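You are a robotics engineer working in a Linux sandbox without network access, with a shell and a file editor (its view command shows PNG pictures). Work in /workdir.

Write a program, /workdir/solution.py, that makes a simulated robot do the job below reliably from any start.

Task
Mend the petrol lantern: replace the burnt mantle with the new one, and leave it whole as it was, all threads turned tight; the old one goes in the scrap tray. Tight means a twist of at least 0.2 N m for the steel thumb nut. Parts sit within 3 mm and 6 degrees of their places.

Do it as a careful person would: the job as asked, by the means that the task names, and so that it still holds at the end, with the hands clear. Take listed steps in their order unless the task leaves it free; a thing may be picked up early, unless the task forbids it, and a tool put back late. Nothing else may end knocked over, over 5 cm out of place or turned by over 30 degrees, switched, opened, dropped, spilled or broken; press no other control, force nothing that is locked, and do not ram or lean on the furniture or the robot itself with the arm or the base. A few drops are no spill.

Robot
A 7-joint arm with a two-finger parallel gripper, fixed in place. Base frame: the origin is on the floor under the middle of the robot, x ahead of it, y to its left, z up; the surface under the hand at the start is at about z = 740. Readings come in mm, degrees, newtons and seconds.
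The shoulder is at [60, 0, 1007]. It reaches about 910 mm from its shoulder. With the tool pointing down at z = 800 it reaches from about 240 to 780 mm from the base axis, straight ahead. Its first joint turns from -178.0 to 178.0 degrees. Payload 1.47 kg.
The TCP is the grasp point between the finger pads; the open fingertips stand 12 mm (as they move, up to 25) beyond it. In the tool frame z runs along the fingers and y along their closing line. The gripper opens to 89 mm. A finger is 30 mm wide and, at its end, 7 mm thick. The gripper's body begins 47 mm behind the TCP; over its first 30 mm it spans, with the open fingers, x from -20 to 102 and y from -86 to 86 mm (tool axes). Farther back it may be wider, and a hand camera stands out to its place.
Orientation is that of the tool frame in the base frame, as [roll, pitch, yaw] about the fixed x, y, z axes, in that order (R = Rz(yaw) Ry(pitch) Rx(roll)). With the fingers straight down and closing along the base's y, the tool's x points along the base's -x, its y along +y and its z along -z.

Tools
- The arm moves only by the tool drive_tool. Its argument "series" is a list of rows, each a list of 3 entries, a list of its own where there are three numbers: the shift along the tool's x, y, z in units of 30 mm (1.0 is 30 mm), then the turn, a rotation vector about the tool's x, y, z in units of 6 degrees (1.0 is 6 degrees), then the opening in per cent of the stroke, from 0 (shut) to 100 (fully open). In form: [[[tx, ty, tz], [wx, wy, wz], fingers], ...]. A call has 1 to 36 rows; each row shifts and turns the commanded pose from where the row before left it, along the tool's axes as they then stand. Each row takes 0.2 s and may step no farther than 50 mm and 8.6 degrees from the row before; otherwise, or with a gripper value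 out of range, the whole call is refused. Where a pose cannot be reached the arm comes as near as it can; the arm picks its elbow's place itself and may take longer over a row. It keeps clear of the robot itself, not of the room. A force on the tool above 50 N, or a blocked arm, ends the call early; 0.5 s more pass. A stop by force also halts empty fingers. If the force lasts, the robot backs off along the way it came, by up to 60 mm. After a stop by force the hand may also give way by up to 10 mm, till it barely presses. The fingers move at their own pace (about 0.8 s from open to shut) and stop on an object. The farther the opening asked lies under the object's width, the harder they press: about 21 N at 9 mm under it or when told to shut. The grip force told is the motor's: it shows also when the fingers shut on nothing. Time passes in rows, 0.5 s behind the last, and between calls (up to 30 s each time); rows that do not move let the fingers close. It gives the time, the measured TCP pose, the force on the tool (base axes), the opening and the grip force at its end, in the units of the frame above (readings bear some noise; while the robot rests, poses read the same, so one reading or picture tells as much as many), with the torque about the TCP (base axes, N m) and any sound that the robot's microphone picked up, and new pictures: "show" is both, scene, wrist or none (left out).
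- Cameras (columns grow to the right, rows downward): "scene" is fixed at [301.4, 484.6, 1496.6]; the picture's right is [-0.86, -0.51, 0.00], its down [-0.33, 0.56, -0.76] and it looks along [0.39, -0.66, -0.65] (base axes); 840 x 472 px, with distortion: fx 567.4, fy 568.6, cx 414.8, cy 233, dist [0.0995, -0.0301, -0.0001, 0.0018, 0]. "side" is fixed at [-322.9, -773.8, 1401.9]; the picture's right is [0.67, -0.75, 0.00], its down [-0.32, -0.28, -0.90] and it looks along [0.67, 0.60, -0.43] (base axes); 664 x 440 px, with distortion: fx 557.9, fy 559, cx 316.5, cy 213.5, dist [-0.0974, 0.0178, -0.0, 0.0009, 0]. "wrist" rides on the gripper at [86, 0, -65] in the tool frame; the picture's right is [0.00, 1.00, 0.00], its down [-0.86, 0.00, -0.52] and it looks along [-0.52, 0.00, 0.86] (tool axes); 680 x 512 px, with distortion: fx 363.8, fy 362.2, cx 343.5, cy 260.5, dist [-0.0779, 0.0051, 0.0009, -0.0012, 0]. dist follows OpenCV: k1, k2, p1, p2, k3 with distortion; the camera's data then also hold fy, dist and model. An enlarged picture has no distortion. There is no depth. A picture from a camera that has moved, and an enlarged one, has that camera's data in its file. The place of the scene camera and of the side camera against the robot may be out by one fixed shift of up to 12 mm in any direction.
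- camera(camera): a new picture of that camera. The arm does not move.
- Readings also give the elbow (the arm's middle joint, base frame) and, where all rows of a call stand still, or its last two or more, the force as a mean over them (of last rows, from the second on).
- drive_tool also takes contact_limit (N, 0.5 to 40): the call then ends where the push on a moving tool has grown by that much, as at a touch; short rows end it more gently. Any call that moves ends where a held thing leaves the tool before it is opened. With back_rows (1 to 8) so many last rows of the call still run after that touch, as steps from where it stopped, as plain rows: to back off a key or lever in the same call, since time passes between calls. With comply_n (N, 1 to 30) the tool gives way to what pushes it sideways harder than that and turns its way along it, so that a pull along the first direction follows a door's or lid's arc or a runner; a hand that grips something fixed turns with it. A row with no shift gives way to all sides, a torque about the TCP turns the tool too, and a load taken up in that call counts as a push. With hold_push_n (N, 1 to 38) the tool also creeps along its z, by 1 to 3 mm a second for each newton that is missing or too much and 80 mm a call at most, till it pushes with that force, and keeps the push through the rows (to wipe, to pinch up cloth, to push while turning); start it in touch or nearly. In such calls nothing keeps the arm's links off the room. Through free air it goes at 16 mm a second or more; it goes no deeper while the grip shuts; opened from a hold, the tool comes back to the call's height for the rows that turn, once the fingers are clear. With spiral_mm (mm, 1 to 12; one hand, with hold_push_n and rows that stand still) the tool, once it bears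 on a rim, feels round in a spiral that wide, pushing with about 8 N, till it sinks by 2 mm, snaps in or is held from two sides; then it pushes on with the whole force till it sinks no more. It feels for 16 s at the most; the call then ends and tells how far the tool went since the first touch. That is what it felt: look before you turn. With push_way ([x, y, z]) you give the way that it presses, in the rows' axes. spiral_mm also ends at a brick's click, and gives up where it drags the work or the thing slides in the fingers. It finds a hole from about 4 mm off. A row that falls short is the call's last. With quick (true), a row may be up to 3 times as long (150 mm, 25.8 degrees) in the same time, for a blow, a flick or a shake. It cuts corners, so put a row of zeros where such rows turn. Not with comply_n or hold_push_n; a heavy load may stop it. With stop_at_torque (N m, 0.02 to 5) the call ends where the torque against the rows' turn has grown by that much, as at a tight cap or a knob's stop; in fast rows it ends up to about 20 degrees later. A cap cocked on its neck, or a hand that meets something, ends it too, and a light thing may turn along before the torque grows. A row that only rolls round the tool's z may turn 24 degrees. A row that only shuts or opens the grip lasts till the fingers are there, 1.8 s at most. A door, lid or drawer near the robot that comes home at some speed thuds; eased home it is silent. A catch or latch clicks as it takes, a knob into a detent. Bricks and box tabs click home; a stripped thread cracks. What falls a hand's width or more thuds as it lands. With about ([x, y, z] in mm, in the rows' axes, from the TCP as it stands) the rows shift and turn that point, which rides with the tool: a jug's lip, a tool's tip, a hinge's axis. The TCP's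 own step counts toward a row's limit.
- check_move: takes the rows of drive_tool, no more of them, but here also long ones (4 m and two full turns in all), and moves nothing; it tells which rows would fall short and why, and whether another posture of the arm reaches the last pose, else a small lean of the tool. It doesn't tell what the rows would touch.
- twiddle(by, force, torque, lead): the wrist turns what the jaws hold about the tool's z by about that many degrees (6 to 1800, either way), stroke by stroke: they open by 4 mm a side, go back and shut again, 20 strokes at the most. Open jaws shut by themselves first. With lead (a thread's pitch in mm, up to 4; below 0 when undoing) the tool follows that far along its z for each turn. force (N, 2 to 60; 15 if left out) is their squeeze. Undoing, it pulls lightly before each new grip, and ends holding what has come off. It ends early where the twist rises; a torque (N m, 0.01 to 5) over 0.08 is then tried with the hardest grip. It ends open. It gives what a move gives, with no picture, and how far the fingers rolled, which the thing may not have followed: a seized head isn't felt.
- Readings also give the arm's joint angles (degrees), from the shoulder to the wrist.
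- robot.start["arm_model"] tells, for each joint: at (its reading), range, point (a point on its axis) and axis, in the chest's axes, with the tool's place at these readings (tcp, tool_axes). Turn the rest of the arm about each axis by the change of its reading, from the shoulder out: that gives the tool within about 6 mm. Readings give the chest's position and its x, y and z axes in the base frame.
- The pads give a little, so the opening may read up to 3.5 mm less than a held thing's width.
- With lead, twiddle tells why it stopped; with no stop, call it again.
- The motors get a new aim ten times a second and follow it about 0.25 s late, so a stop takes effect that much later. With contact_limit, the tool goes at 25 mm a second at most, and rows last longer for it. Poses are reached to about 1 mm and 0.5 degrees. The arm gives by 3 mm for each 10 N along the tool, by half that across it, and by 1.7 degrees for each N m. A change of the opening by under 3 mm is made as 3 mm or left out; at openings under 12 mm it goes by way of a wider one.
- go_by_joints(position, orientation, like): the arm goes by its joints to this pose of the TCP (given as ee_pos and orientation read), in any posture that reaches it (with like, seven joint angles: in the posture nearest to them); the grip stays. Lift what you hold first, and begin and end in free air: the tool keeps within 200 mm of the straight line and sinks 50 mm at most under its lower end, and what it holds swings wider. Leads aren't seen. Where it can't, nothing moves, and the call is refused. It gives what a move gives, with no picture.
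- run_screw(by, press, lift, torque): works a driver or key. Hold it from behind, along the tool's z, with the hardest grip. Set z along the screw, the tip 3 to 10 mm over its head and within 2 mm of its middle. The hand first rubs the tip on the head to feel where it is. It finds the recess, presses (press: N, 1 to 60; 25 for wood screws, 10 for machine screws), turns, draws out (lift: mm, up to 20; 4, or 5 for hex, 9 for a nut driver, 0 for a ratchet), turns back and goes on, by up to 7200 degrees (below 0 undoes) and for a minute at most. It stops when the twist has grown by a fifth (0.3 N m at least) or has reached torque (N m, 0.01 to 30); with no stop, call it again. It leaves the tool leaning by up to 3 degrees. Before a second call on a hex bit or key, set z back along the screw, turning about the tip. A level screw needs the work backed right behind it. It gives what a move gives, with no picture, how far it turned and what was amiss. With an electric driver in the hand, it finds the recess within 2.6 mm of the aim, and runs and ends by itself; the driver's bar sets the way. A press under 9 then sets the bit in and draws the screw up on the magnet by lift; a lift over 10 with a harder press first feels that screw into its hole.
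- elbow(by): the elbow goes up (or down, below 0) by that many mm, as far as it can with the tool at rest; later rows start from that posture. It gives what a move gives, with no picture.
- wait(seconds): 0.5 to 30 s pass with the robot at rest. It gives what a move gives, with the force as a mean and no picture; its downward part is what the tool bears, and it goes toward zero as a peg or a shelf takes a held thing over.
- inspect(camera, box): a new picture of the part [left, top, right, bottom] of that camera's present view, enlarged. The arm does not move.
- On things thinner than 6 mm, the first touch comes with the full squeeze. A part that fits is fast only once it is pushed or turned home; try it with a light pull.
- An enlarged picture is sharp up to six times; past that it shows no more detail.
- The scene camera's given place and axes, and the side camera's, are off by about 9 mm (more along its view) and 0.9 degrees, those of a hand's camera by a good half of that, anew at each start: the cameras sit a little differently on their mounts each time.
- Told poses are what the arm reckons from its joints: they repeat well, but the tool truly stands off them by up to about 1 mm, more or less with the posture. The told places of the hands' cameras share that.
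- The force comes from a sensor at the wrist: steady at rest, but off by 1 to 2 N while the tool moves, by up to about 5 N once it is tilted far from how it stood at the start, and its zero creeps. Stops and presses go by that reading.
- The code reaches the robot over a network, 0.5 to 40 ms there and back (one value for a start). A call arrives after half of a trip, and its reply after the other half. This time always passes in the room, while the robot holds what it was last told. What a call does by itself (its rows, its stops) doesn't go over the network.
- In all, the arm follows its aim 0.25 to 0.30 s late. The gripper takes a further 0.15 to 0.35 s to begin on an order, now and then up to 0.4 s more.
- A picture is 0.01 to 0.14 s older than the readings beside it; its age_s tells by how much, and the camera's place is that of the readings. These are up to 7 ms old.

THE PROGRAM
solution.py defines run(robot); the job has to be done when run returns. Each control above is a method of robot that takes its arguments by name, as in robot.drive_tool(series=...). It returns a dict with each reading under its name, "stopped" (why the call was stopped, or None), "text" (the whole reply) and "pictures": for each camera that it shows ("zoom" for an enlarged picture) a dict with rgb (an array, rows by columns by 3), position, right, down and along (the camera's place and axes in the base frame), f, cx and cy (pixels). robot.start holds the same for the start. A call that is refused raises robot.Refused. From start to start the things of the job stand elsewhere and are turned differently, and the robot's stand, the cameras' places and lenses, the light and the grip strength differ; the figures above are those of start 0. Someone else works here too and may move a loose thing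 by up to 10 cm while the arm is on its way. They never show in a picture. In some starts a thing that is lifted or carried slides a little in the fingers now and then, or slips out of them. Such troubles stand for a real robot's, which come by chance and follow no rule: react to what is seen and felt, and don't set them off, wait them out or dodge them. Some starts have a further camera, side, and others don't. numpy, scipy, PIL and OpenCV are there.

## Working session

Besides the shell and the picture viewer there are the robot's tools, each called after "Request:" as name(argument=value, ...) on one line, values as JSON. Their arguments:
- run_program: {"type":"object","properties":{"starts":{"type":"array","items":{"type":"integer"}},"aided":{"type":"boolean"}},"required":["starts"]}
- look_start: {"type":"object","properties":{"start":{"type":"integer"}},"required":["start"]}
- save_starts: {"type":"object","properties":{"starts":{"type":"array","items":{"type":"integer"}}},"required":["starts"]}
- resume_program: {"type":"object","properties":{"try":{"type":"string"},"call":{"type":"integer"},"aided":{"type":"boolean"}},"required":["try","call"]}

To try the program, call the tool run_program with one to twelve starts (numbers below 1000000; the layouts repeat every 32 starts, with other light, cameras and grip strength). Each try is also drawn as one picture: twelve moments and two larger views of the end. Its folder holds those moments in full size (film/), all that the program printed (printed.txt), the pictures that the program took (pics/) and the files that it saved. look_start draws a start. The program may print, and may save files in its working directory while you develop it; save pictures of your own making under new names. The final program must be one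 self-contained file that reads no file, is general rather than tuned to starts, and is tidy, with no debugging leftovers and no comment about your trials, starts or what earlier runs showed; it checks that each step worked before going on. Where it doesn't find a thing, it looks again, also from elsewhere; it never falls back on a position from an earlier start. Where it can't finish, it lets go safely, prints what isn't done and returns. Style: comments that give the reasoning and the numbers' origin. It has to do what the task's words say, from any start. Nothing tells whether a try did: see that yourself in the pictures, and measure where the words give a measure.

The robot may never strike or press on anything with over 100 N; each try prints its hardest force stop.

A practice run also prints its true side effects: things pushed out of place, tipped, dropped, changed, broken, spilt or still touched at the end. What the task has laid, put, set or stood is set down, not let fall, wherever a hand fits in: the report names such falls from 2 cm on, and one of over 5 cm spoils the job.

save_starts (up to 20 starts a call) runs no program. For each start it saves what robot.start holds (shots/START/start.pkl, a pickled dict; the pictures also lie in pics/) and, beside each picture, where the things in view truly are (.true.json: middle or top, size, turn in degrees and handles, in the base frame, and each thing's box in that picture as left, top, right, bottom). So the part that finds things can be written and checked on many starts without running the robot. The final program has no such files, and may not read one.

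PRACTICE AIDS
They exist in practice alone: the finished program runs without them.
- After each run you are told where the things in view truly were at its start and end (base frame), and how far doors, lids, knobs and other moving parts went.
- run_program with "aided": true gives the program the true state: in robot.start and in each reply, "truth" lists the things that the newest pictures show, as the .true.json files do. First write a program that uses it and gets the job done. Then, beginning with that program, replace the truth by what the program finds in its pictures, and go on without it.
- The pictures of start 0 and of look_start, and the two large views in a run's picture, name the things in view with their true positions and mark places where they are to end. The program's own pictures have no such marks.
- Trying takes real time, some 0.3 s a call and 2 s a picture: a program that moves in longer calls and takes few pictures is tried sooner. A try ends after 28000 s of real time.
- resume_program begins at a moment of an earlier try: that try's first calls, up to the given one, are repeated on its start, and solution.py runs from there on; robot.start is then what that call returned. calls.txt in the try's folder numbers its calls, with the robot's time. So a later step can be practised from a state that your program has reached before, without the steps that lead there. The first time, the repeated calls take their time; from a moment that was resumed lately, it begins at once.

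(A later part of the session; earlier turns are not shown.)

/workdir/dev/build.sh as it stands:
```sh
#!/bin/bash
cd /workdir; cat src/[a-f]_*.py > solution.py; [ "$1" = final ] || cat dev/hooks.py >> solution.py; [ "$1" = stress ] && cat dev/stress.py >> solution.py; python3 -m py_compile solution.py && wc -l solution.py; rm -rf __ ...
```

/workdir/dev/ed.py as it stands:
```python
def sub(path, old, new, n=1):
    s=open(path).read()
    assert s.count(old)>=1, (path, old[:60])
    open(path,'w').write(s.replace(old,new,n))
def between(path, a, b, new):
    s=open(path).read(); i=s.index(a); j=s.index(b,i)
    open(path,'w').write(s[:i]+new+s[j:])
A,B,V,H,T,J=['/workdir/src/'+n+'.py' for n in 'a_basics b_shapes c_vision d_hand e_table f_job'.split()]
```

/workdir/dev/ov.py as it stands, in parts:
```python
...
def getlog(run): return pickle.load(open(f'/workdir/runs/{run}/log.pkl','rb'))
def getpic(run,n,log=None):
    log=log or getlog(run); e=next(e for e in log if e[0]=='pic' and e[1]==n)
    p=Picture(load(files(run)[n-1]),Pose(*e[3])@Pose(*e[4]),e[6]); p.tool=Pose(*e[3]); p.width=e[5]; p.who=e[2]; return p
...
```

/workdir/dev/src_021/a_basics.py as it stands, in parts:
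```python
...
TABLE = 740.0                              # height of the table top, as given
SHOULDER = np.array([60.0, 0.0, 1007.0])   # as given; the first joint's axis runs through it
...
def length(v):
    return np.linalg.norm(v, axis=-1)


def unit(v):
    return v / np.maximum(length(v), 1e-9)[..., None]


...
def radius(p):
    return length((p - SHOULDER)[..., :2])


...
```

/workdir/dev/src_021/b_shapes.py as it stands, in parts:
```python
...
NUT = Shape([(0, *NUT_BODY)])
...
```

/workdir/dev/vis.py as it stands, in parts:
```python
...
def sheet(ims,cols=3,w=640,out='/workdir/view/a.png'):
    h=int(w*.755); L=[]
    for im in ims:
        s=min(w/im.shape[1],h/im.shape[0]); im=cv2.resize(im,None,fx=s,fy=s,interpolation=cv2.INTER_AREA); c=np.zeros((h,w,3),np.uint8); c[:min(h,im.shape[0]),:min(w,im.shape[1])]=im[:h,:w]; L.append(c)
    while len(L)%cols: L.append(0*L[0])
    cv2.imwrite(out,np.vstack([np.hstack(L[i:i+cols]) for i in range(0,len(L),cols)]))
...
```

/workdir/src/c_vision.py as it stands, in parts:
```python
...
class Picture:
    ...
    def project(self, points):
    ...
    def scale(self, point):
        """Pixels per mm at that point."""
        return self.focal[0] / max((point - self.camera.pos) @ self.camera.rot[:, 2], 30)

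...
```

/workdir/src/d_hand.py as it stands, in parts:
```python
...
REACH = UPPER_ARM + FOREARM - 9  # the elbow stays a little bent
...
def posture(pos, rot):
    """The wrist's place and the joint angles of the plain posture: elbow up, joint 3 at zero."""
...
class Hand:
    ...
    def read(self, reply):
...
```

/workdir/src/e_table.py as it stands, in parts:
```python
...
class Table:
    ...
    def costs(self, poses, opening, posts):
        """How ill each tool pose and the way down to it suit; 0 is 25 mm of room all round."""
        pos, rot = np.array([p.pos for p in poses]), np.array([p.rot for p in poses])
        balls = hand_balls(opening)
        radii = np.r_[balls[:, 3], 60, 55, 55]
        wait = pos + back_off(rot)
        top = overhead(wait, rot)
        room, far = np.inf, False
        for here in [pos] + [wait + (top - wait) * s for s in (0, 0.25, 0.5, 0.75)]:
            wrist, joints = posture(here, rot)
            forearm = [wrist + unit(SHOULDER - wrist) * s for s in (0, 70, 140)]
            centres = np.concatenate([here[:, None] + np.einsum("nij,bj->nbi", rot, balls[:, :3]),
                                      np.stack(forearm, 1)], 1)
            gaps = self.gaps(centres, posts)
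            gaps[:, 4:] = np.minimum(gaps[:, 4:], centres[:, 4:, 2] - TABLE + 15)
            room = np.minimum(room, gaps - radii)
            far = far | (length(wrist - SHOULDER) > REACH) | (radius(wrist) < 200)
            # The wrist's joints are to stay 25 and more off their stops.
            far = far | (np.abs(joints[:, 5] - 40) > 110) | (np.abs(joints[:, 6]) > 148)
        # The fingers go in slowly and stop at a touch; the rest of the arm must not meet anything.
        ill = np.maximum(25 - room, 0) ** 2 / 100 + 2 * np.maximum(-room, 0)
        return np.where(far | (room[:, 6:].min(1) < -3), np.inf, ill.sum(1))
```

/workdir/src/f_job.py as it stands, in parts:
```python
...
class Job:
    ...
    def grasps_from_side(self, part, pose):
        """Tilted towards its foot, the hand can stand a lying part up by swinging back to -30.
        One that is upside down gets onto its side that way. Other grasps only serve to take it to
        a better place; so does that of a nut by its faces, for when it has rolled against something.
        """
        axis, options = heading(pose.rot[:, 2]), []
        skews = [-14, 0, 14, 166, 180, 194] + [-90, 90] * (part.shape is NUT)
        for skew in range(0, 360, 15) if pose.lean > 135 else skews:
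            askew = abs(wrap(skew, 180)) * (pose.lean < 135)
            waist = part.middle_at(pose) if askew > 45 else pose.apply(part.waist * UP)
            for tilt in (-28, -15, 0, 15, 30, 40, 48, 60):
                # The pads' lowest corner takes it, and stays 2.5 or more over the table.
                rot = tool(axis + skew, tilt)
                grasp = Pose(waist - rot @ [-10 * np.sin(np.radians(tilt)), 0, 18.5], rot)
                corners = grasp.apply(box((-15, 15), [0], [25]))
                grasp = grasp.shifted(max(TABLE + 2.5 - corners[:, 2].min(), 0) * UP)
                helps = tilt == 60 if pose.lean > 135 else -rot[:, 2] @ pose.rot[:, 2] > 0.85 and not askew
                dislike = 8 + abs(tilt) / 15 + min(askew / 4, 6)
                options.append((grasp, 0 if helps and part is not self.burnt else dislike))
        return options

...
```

```bash
cd /workdir && python3 - <<'EOF'
exec(open('/workdir/dev/ed.py').read())
s=open(T).read(); i=s.index('        room, far = np.inf, False')
open(T,'w').write(s[:i]+'''        rooms, far = [], False
        for here in [pos] + [wait + (top - wait) * s for s in (0, 0.25, 0.5, 0.75)]:
            wrist, joints = posture(here, rot)
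            forearm = [wrist + unit(SHOULDER - wrist) * s for s in (0, 70, 140)]
            centres = np.concatenate([here[:, None] + np.einsum("nij,bj->nbi", rot, balls[:, :3]),
                                      np.stack(forearm, 1)], 1)
            gaps = self.gaps(centres, posts)
            gaps[:, 4:] = np.minimum(gaps[:, 4:], centres[:, 4:, 2] - TABLE + 15)
            rooms.append(gaps - radii)
            far = far | (length(wrist - SHOULDER) > REACH) | (radius(wrist) < 200)
            # The wrist's joints are to stay 25 and more off their stops.
            far = far | (np.abs(joints[:, 5] - 40) > 110) | (np.abs(joints[:, 6]) > 148)
        room = np.min(rooms, 0)
        ill = (np.maximum(25 - room, 0) ** 2 / 100 + 2 * np.maximum(-room, 0)).sum(1)
        # The last stretch ends at a touch, so there the fingers may try a gap that the coarse map
        # does not show. Nothing else may meet anything.
        rooms[0][:, :6] += 14
        return np.where(far | (np.min(rooms, (0, 2)) < -2), np.inf, ill)
''')
sub(J,'options.append((grasp, 0 if helps and part is not self.burnt else dislike))','options.append((grasp, 2 * (tilt < 0) if helps and part is not self.burnt else dislike))')
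sub(J,'skews = [-14, 0, 14, 166, 180, 194] + [-90, 90] * (part.shape is NUT)','skews = [a + b for a in range(0, 360, 90 if part.shape is NUT else 180) for b in (-14, 0, 14)]')
EOF
python3 dev/t16.py | grep -A1 start | cut -c1-120; dev/build.sh stress
```

```text
022_start26 nut0
 lean 180 cost 8.0 dislike 7.0 [  80. -454.  768.] rel -48 tilt 60  down [ 104. -517.  768.] rel -75 tilt 60
--
022_start26 nut0
 lean 90 cost 8.0 dislike 8.0 [  92. -445.  771.] rel -63 tilt 0  down [ 138. -479.  768.] rel -59 tilt 40
--
022_start3 nut0
 lean 90 cost 34.1 dislike 21.0 [565. 151. 771.] rel 66 tilt 0  down [416. 251. 771.] rel 145 tilt 0
--
022_start31 nut0
 lean 50 cost inf dislike 13.4 [ 519. -445.  772.] rel -85 tilt -28
022_start31 nut0
 lean 90 cost 10.2 dislike 9.9 [585.  42. 772.] rel -120 tilt -28  down [581. -38. 771.] rel -116 tilt 12
--
022_start28 nut0
 lean 90 cost 10.7 dislike 10.7 [ 710. -447.  771.] rel 52 tilt 40  down [ 514. -360.  771.] rel 78 tilt 40
--
022_start7 globe
 lean 90 cost 8.0 dislike 8.0 [ 263. -396.  788.] rel -100 tilt 0  down [ 217. -469.  788.] rel 111 tilt -0
--
022_start7 mantle
 lean 90 cost 8.1 dislike 0.0 [ 213. -528.  770.] rel -6 tilt 60  down [ 201. -516.  779.] rel -25 tilt -30
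1707 solution.py
```

Request:
run_program(starts=[23,26,27,28,29,31,6,10,3,5,7,0], aided=true)

```text
start 23: the program ran to its end; ended at 508 s after 244 calls; force stops 0; side effects: none; picture: runs/023_start23/film.png
truly, at the start (base frame, mm): red petrol lantern middle [274.0, -481.0, 843.0], turned -158.0 degrees; new mantle middle [346.0, -694.0, 763.0], turned -6.0 degrees; glass globe middle [274.0, -481.0, 886.0], turned -158.0 degrees; lantern hood middle [274.0, -481.0, 953.0], turned -158.0 degrees; steel thumb nut middle [324.0, -461.0, 941.0], turned -158.0 degrees; steel thumb nut middle [225.0, -501.0, 941.0], turned -158.0 degrees; burnt mantle middle [274.0, -481.0, 882.0], turned -158.0 degrees; lamp scrap top [495.0, -438.0, 744.0], turned -135.0 degrees
truly, at the end (base frame, mm): red petrol lantern middle [274.0, -482.0, 843.0], turned -158.0 degrees; new mantle middle [346.0, -694.0, 763.0], turned -6.0 degrees; glass globe middle [275.0, -483.0, 886.0], turned -157.0 degrees; lantern hood middle [194.0, -453.0, 931.0], turned -66.0 degrees; steel thumb nut middle [375.0, -375.0, 749.0], turned -32.0 degrees; steel thumb nut middle [128.0, -485.0, 749.0], turned 72.0 degrees; burnt mantle middle [274.0, -482.0, 882.0], turned -158.0 degrees; lamp scrap top [495.0, -438.0, 744.0], turned -135.0 degrees; lantern leaflet middle [624.0, -644.0, 873.0], turned -141.0 degrees; scrap tray middle [495.0, -438.0, 754.0], turned -135.0 degrees; mantle block middle [184.0, -693.0, 756.0], turned -135.0 degrees
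The hood slipped out of the fingers.
Stopped: the hood is not to be found. Not done: take the hood off; take the globe off; put the burnt mantle in the tray; put the new mantle on; put the globe on; put the hood on; screw the first nut on; screw the second nut on; put the lantern back in its place; check the lantern.

start 26: the program ran to its end; ended at 562 s after 254 calls; force stops 0; side effects: none; picture: runs/023_start26/film.png
truly, at the start (base frame, mm): red petrol lantern middle [379.0, -586.0, 843.0], turned -96.0 degrees; new mantle middle [182.0, -574.0, 763.0], turned -11.0 degrees; glass globe middle [379.0, -586.0, 886.0], turned -96.0 degrees; lantern hood middle [379.0, -586.0, 953.0], turned -96.0 degrees; steel thumb nut middle [384.0, -534.0, 941.0], turned -96.0 degrees; steel thumb nut middle [373.0, -639.0, 941.0], turned -96.0 degrees; burnt mantle middle [379.0, -586.0, 882.0], turned -96.0 degrees; lamp scrap top [530.0, -403.0, 744.0], turned -135.0 degrees
truly, at the end (base frame, mm): red petrol lantern middle [357.0, -557.0, 843.0], turned -112.0 degrees; new mantle middle [182.0, -574.0, 763.0], turned -11.0 degrees; glass globe middle [356.0, -557.0, 886.0], turned -112.0 degrees; lantern hood middle [573.0, -662.0, 767.0], turned -122.0 degrees; steel thumb nut middle [401.0, -351.0, 749.0], turned 55.0 degrees; steel thumb nut middle [323.0, -413.0, 749.0], turned 37.0 degrees; burnt mantle middle [357.0, -557.0, 882.0], turned -112.0 degrees; lamp scrap top [530.0, -403.0, 744.0], turned -135.0 degrees; lantern leaflet middle [760.0, -600.0, 873.0], turned -118.0 degrees; scrap tray middle [530.0, -403.0, 754.0], turned -135.0 degrees; mantle block middle [219.0, -658.0, 756.0], turned -135.0 degrees
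The hood slipped out of the fingers.
Stopped: the hood is not to be found. Not done: take the hood off; take the globe off; put the burnt mantle in the tray; put the new mantle on; put the globe on; put the hood on; screw the first nut on; screw the second nut on; put the lantern back in its place; check the lantern.

start 27: the program ran to its end; ended at 1124 s after 672 calls; force stops 0; side effects: none; picture: runs/023_start27/film.png
truly, at the start (base frame, mm): red petrol lantern middle [655.0, -102.0, 843.0], turned -76.0 degrees; new mantle middle [659.0, -237.0, 763.0], turned 103.0 degrees; glass globe middle [655.0, -102.0, 886.0], turned -76.0 degrees; lantern hood middle [655.0, -102.0, 953.0], turned -76.0 degrees; steel thumb nut middle [642.0, -51.0, 941.0], turned -76.0 degrees; steel thumb nut middle [668.0, -154.0, 941.0], turned -76.0 degrees; burnt mantle middle [655.0, -102.0, 882.0], turned -76.0 degrees; lamp scrap top [560.0, 90.0, 744.0], turned -90.0 degrees; scrap tray middle [560.0, 90.0, 754.0], turned -90.0 degrees
truly, at the end (base frame, mm): red petrol lantern middle [655.0, -102.0, 843.0], turned -76.0 degrees; new mantle middle [655.0, -102.0, 882.0], turned 132.0 degrees; glass globe middle [656.0, -102.0, 886.0], turned -72.0 degrees; lantern hood middle [655.0, -102.0, 953.0], turned 103.0 degrees; steel thumb nut middle [642.0, -50.0, 941.0], turned -97.0 degrees; steel thumb nut middle [668.0, -153.0, 941.0], turned -2.0 degrees; burnt mantle middle [565.0, 91.0, 767.0], turned -18.0 degrees; lamp scrap top [560.0, 90.0, 744.0], turned -90.0 degrees; lantern leaflet middle [895.0, 82.0, 873.0], turned -86.0 degrees; scrap tray middle [560.0, 90.0, 754.0], turned -90.0 degrees; mantle block middle [520.0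, -310.0, 756.0], turned -90.0 degrees
The hood slipped out of the fingers.
The globe slipped out of the fingers.
The globe slipped out of the fingers.
A nut is tightened with 0.28 N m.
A nut is tightened with 0.33 N m.
The lantern is mended.

start 28: the program ran to its end; ended at 991 s after 623 calls; force stops 0; side effects: none; picture: runs/023_start28/film.png
truly, at the start (base frame, mm): red petrol lantern middle [510.0, 15.0, 843.0], turned -104.0 degrees; new mantle middle [452.0, -270.0, 763.0], turned 34.0 degrees; glass globe middle [510.0, 15.0, 886.0], turned -104.0 degrees; lantern hood middle [510.0, 15.0, 953.0], turned -104.0 degrees; steel thumb nut middle [522.0, 67.0, 941.0], turned -104.0 degrees; steel thumb nut middle [498.0, -36.0, 941.0], turned -104.0 degrees; burnt mantle middle [510.0, 15.0, 882.0], turned -104.0 degrees; lamp scrap top [560.0, 190.0, 744.0], turned -90.0 degrees
truly, at the end (base frame, mm): red petrol lantern middle [510.0, 16.0, 843.0], turned -103.0 degrees; new mantle middle [510.0, 16.0, 882.0], turned 65.0 degrees; glass globe middle [511.0, 16.0, 886.0], turned -90.0 degrees; lantern hood middle [511.0, 16.0, 953.0], turned -103.0 degrees; steel thumb nut middle [521.0, 68.0, 941.0], turned 17.0 degrees; steel thumb nut middle [498.0, -36.0, 941.0], turned 82.0 degrees; burnt mantle middle [557.0, 184.0, 767.0], turned -81.0 degrees; lamp scrap top [560.0, 190.0, 744.0], turned -90.0 degrees; scrap tray middle [560.0, 190.0, 754.0], turned -90.0 degrees; mantle block middle [520.0, -210.0, 756.0], turned -90.0 degrees; lantern leaflet middle [829.0, 73.0, 873.0], turned -69.0 degrees
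The hood slipped out of the fingers.
The globe slipped out of the fingers.
The burnt mantle slipped out of the fingers.
The globe slipped out of the fingers.
A nut is tightened with 0.31 N m.
The nut slipped out of the fingers.
A nut is tightened with 0.30 N m.
The lantern is mended.

start 29: the program ran to its end; ended at 1197 s after 668 calls; force stops 0; side effects: none; picture: runs/023_start29/film.png
truly, at the start (base frame, mm): red petrol lantern middle [334.0, -505.0, 843.0], turned -108.0 degrees; new mantle middle [528.0, -606.0, 763.0], turned 76.0 degrees; glass globe middle [334.0, -505.0, 886.0], turned -108.0 degrees; lantern hood middle [334.0, -505.0, 953.0], turned -108.0 degrees; steel thumb nut middle [351.0, -455.0, 941.0], turned -108.0 degrees; steel thumb nut middle [318.0, -556.0, 941.0], turned -108.0 degrees; burnt mantle middle [334.0, -505.0, 882.0], turned -108.0 degrees; lamp scrap top [566.0, -438.0, 744.0], turned -135.0 degrees
truly, at the end (base frame, mm): red petrol lantern middle [332.0, -506.0, 843.0], turned -109.0 degrees; new mantle middle [332.0, -506.0, 882.0], turned 128.0 degrees; glass globe middle [333.0, -505.0, 886.0], turned 45.0 degrees; lantern hood middle [333.0, -506.0, 953.0], turned -109.0 degrees; steel thumb nut middle [349.0, -456.0, 941.0], turned -8.0 degrees; steel thumb nut middle [315.0, -556.0, 941.0], turned 22.0 degrees; burnt mantle middle [567.0, -442.0, 757.0], turned -40.0 degrees; lamp scrap top [566.0, -439.0, 744.0], turned -135.0 degrees; mantle block middle [255.0, -693.0, 756.0], turned -135.0 degrees; scrap tray middle [566.0, -439.0, 754.0], turned -135.0 degrees
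The nut slipped out of the fingers.
The burnt mantle slipped out of the fingers.
The globe slipped out of the fingers.
The hood slipped out of the fingers.
A nut is tightened with 0.30 N m.
A nut is tightened with 0.31 N m.
The lantern is mended.

start 31: the program ran to its end; ended at 1586 s after 812 calls; force stops 0; side effects: none; picture: runs/023_start31/film.png
truly, at the start (base frame, mm): red petrol lantern middle [440.0, -433.0, 843.0], turned -175.0 degrees; new mantle middle [157.0, -569.0, 763.0], turned -134.0 degrees; glass globe middle [440.0, -433.0, 886.0], turned -175.0 degrees; lantern hood middle [440.0, -433.0, 953.0], turned -175.0 degrees; steel thumb nut middle [493.0, -428.0, 941.0], turned -175.0 degrees; steel thumb nut middle [387.0, -437.0, 941.0], turned -175.0 degrees; burnt mantle middle [440.0, -433.0, 882.0], turned -175.0 degrees; lamp scrap top [566.0, -297.0, 744.0], turned -135.0 degrees; mantle block middle [255.0, -552.0, 756.0], turned -135.0 degrees
truly, at the end (base frame, mm): red petrol lantern middle [440.0, -432.0, 843.0], turned -176.0 degrees; new mantle middle [440.0, -432.0, 882.0], turned -102.0 degrees; glass globe middle [439.0, -431.0, 886.0], turned -167.0 degrees; lantern hood middle [440.0, -432.0, 953.0], turned -176.0 degrees; steel thumb nut middle [492.0, -427.0, 941.0], turned -145.0 degrees; steel thumb nut middle [387.0, -436.0, 941.0], turned 122.0 degrees; burnt mantle middle [566.0, -295.0, 757.0], turned 93.0 degrees; lamp scrap top [566.0, -297.0, 744.0], turned -135.0 degrees; scrap tray middle [566.0, -297.0, 754.0], turned -135.0 degrees; mantle block middle [255.0, -552.0, 756.0], turned -135.0 degrees; lantern leaflet middle [746.0, -528.0, 873.0], turned -140.0 degrees
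The hood slipped out of the fingers.
The globe slipped out of the fingers.
The burnt mantle slipped out of the fingers.
The globe slipped out of the fingers.
A nut is tightened with 0.29 N m.
A nut is tightened with 0.28 N m.
The lantern is mended.

start 6: the program ran to its end; ended at 1192 s after 709 calls; force stops 0; side effects: none; picture: runs/023_start6/film.png
truly, at the start (base frame, mm): red petrol lantern middle [262.0, -472.0, 843.0], turned 177.0 degrees; new mantle middle [335.0, -625.0, 763.0], turned 64.0 degrees; glass globe middle [262.0, -472.0, 886.0], turned 177.0 degrees; lantern hood middle [262.0, -472.0, 953.0], turned 177.0 degrees; steel thumb nut middle [315.0, -475.0, 941.0], turned 177.0 degrees; steel thumb nut middle [209.0, -470.0, 941.0], turned 177.0 degrees; burnt mantle middle [262.0, -472.0, 882.0], turned 177.0 degrees; lamp scrap top [460.0, -403.0, 744.0], turned -135.0 degrees; scrap tray middle [460.0, -403.0, 754.0], turned -135.0 degrees
truly, at the end (base frame, mm): red petrol lantern middle [263.0, -472.0, 843.0], turned 177.0 degrees; new mantle middle [263.0, -472.0, 882.0], turned -43.0 degrees; glass globe middle [263.0, -472.0, 886.0], turned -144.0 degrees; lantern hood middle [263.0, -472.0, 953.0], turned 178.0 degrees; steel thumb nut middle [316.0, -474.0, 941.0], turned -16.0 degrees; steel thumb nut middle [210.0, -470.0, 941.0], turned -1.0 degrees; burnt mantle middle [461.0, -404.0, 767.0], turned -109.0 degrees; lamp scrap top [460.0, -403.0, 744.0], turned -135.0 degrees; scrap tray middle [460.0, -403.0, 754.0], turned -135.0 degrees; mantle block middle [148.0, -658.0, 756.0], turned -135.0 degrees
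The hood slipped out of the fingers.
The globe slipped out of the fingers.
The burnt mantle slipped out of the fingers.
The new mantle slipped out of the fingers.
A nut is tightened with 0.30 N m.
The nut slipped out of the fingers.
The nut slipped out of the fingers.
A nut is tightened with 0.33 N m.
The lantern is mended.

start 10: the program ran to its end; ended at 593 s after 242 calls; force stops 0; side effects: none; picture: runs/023_start10/film.png
truly, at the start (base frame, mm): red petrol lantern middle [389.0, -507.0, 843.0], turned 170.0 degrees; new mantle middle [180.0, -546.0, 763.0], turned 174.0 degrees; glass globe middle [389.0, -507.0, 886.0], turned 170.0 degrees; lantern hood middle [389.0, -507.0, 953.0], turned 170.0 degrees; steel thumb nut middle [441.0, -517.0, 941.0], turned 170.0 degrees; steel thumb nut middle [337.0, -498.0, 941.0], turned 170.0 degrees; burnt mantle middle [389.0, -507.0, 882.0], turned 170.0 degrees; lamp scrap top [530.0, -332.0, 744.0], turned -135.0 degrees; mantle block middle [219.0, -587.0, 756.0], turned -135.0 degrees
truly, at the end (base frame, mm): red petrol lantern middle [389.0, -507.0, 843.0], turned 170.0 degrees; new mantle middle [180.0, -546.0, 763.0], turned 174.0 degrees; glass globe middle [388.0, -509.0, 886.0], turned 170.0 degrees; lantern hood middle [389.0, -178.0, 767.0], turned -179.0 degrees; steel thumb nut middle [336.0, -369.0, 749.0], turned -52.0 degrees; steel thumb nut middle [255.0, -417.0, 749.0], turned -41.0 degrees; burnt mantle middle [389.0, -507.0, 882.0], turned 170.0 degrees; lamp scrap top [530.0, -332.0, 744.0], turned -135.0 degrees; lantern leaflet middle [604.0, -666.0, 873.0], turned -133.0 degrees; scrap tray middle [530.0, -332.0, 754.0], turned -135.0 degrees
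The hood slipped out of the fingers.
Stopped: the hood is not to be found. Not done: take the hood off; take the globe off; put the burnt mantle in the tray; put the new mantle on; put the globe on; put the hood on; screw the first nut on; screw the second nut on; put the lantern back in its place; check the lantern.

start 3: the program ran to its end; ended at 646 s after 270 calls; force stops 0; side effects: none; picture: runs/023_start3/film.png
truly, at the start (base frame, mm): red petrol lantern middle [505.0, -3.0, 843.0], turned -55.0 degrees; new mantle middle [425.0, -176.0, 763.0], turned 68.0 degrees; glass globe middle [505.0, -3.0, 886.0], turned -55.0 degrees; lantern hood middle [505.0, -3.0, 953.0], turned -55.0 degrees; steel thumb nut middle [475.0, 41.0, 941.0], turned -55.0 degrees; steel thumb nut middle [536.0, -46.0, 941.0], turned -55.0 degrees; burnt mantle middle [505.0, -3.0, 882.0], turned -55.0 degrees; lamp scrap top [560.0, 240.0, 744.0], turned -90.0 degrees
truly, at the end (base frame, mm): red petrol lantern middle [505.0, -3.0, 843.0], turned -55.0 degrees; new mantle middle [436.0, -253.0, 753.0], turned -22.0 degrees; glass globe middle [507.0, -3.0, 886.0], turned -55.0 degrees; lantern hood middle [350.0, -258.0, 767.0], turned 111.0 degrees; steel thumb nut middle [372.0, 138.0, 751.0], turned -176.0 degrees; steel thumb nut middle [627.0, -124.0, 749.0], turned 164.0 degrees; burnt mantle middle [506.0, -3.0, 882.0], turned -55.0 degrees; lamp scrap top [560.0, 240.0, 744.0], turned -90.0 degrees; mantle block middle [520.0, -160.0, 756.0], turned -90.0 degrees
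The nut slipped out of the fingers.
The hood slipped out of the fingers.
Stopped: the hood is not to be found. Not done: take the hood off; take the globe off; put the burnt mantle in the tray; put the new mantle on; put the globe on; put the hood on; screw the first nut on; screw the second nut on; put the lantern back in its place; check the lantern.

start 5: the program ran to its end; ended at 601 s after 246 calls; force stops 0; side effects: none; picture: runs/023_start5/film.png
truly, at the start (base frame, mm): red petrol lantern middle [666.0, -173.0, 843.0], turned -93.0 degrees; new mantle middle [510.0, -287.0, 763.0], turned 160.0 degrees; glass globe middle [666.0, -173.0, 886.0], turned -93.0 degrees; lantern hood middle [666.0, -173.0, 953.0], turned -93.0 degrees; steel thumb nut middle [668.0, -121.0, 941.0], turned -93.0 degrees; steel thumb nut middle [663.0, -226.0, 941.0], turned -93.0 degrees; burnt mantle middle [666.0, -173.0, 882.0], turned -93.0 degrees; lamp scrap top [572.0, 53.0, 744.0], turned 110.0 degrees; mantle block middle [520.0, -210.0, 756.0], turned -90.0 degrees
truly, at the end (base frame, mm): red petrol lantern middle [666.0, -174.0, 843.0], turned -92.0 degrees; new mantle middle [510.0, -287.0, 763.0], turned 160.0 degrees; glass globe middle [668.0, -174.0, 886.0], turned -92.0 degrees; lantern hood middle [469.0, -150.0, 765.0], turned -92.0 degrees; steel thumb nut middle [458.0, -28.0, 749.0], turned 66.0 degrees; steel thumb nut middle [539.0, -102.0, 749.0], turned 51.0 degrees; burnt mantle middle [666.0, -174.0, 882.0], turned -92.0 degrees; lamp scrap top [572.0, 53.0, 744.0], turned 110.0 degrees; mantle block middle [518.0, -221.0, 756.0], turned -75.0 degrees
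The hood slipped out of the fingers.
Stopped: the hood is not to be found. Not done: take the hood off; take the globe off; put the burnt mantle in the tray; put the new mantle on; put the globe on; put the hood on; screw the first nut on; screw the second nut on; put the lantern back in its place; check the lantern.

start 7: the program ran to its end; ended at 528 s after 261 calls; force stops 0; side effects: none; picture: runs/023_start7/film.png
truly, at the start (base frame, mm): red petrol lantern middle [406.0, -475.0, 843.0], turned -86.0 degrees; new mantle middle [216.0, -543.0, 763.0], turned -141.0 degrees; glass globe middle [406.0, -475.0, 886.0], turned -86.0 degrees; lantern hood middle [406.0, -475.0, 953.0], turned -86.0 degrees; steel thumb nut middle [402.0, -422.0, 941.0], turned -86.0 degrees; steel thumb nut middle [410.0, -527.0, 941.0], turned -86.0 degrees; burnt mantle middle [406.0, -475.0, 882.0], turned -86.0 degrees; lamp scrap top [601.0, -332.0, 744.0], turned -135.0 degrees
truly, at the end (base frame, mm): 
The nut slipped out of the fingers.
The hood slipped out of the fingers.
Stopped: the hood is not to be found. Not done: take the hood off; take the globe off; put the burnt mantle in the tray; put the new mantle on; put the globe on; put the hood on; screw the first nut on; screw the second nut on; put the lantern back in its place; check the lantern.

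start 0: the program ran to its end; ended at 549 s after 239 calls; force stops 0; side effects: none; picture: runs/023_start0/film.png
truly, at the start (base frame, mm): red petrol lantern middle [616.0, -164.0, 843.0], turned -99.0 degrees; new mantle middle [424.0, -348.0, 763.0], turned -147.0 degrees; glass globe middle [616.0, -164.0, 886.0], turned -99.0 degrees; lantern hood middle [616.0, -164.0, 953.0], turned -99.0 degrees; steel thumb nut middle [624.0, -111.0, 941.0], turned -99.0 degrees; steel thumb nut middle [608.0, -216.0, 941.0], turned -99.0 degrees; burnt mantle middle [616.0, -164.0, 882.0], turned -99.0 degrees; lamp scrap top [560.0, 40.0, 744.0], turned -90.0 degrees
truly, at the end (base frame, mm): red petrol lantern middle [616.0, -162.0, 843.0], turned -97.0 degrees; new mantle middle [424.0, -348.0, 763.0], turned -147.0 degrees; glass globe middle [615.0, -162.0, 886.0], turned -97.0 degrees; lantern hood middle [680.0, -107.0, 931.0], turned -6.0 degrees; steel thumb nut middle [480.0, -93.0, 749.0], turned 17.0 degrees; steel thumb nut middle [474.0, -263.0, 749.0], turned 26.0 degrees; burnt mantle middle [616.0, -162.0, 882.0], turned -97.0 degrees; lamp scrap top [560.0, 40.0, 744.0], turned -90.0 degrees; lantern leaflet middle [892.0, -39.0, 873.0], turned -105.0 degrees; mantle block middle [520.0, -360.0, 756.0], turned -90.0 degrees
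The hood slipped out of the fingers.
Stopped: the hood is not to be found. Not done: take the hood off; take the globe off; put the burnt mantle in the tray; put the new mantle on; put the globe on; put the hood on; screw the first nut on; screw the second nut on; put the lantern back in its place; check the lantern.
```

```bash
cd /workdir && for s in 23 26 27 28 31 6 10 3 5 7 0; do python3 - $s <<'EOF'
import sys,re
L=open(f'/workdir/runs/023_start{sys.argv[1]}/trace.txt').read().split('\n')
i=next(i for i,l in enumerate(L) if 'SIMULATED' in l and 'hood' in l)
def hood(l):
    m=re.search(r'hood \((.*?)\) y(\S+) t(\d+)',l); return m and f'({m[1]}) t{m[3]}'
pre=[hood(l) for l in L[:i-1] if hood(l)][-1]; post=[hood(l) for l in L[i-1:i+60] if hood(l)]
f=[l.strip()[:90] for l in L[i:] if 'FOUND hood' in l][:1]
print(sys.argv[1],L[i-2].split()[1],'from',pre,'->',post[0],'..',post[min(len(post)-1,2)],f)
EOF
done
```

```text
23 shift<lift_out from (274, -481, 999) t0 -> (196, -452, 931) t33 .. (194, -453, 931) t33 []
26 shift<lift_out from (357, -557, 986) t0 -> (532, -639, 795) t152 .. (573, -662, 767) t117 []
27 move<rise from (655, -102, 1050) t0 -> (314, -227, 768) t3 .. (313, -231, 764) t0 ['373.1 FOUND hood [ 315.4 -231.8  763.9] lean 0 to 0 perched False fitted False']
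28 move<rise from (509, 16, 1025) t0 -> (510, 17, 953) t0 .. (510, 17, 974) t0 ['310.4 FOUND hood [509.2  16.5 952.3] lean 0 to 139 perched True fitted True']
31 shift<lift_out from (438, -434, 1000) t0 -> (440, -432, 953) t0 .. (441, -432, 999) t0 ['352.0 FOUND hood [ 440.5 -431.3  952.6] lean 0 to 122 perched True fitted True']
6 shift<lift_out from (262, -472, 999) t0 -> (266, -472, 970) t0 .. (404, -205, 1052) t0 ['299.9 FOUND hood [ 266.  -471.9  969.8] lean 0 to -161 perched True fitted False']
10 move<rise from (388, -507, 1050) t0 -> (371, -205, 770) t156 .. (389, -178, 767) t117 []
3 move<rise from (507, -2, 1051) t0 -> (377, -195, 780) t122 .. (350, -258, 767) t117 []
5 move<rise from (660, -174, 1051) t0 -> (467, -155, 765) t160 .. (469, -150, 765) t159 []
0 shift<lift_out from (616, -162, 999) t0 -> (680, -109, 931) t33 .. (680, -107, 931) t33 []Traceback (most recent call last):
  File "<stdin>", line 8, in <module>
IndexError: list index out of range
```

```bash
cd /workdir && python3 - <<'EOF'
import sys; sys.argv=sys.argv[:1]
exec(open('/workdir/dev/ov.py').read())
ims=[]
for s,c in ((23,(194,-453,931)),(0,(680,-107,931)),(26,(573,-662,767)),(10,(389,-178,767)),(3,(350,-258,767)),(5,(469,-150,765))):
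    run=f'023_start{s}'; log=getlog(run); best=None
    ns=[e[1] for e in log if e[0]=='pic' and 'finds_on' in e[2] and e[1]>25]
    for n in ns:
        p=getpic(run,n,log); uv=p.project(np.array(c,float)); d=np.abs(uv/p.size-.5).max()
        if best is None or d<best[0]: best=(d,p,uv)
    d,p,uv=best; r=int(95*p.scale(np.array(c,float))); im=cv2.copyMakeBorder(p.rgb[:,:,::-1],600,600,600,600,0); u,v=(uv+600).astype(int)
    ims.append(im[v-int(r*.755):v+int(r*.755),u-r:u+r])
sheet(ims,3,520)
EOF
```

```text
(no output)
```

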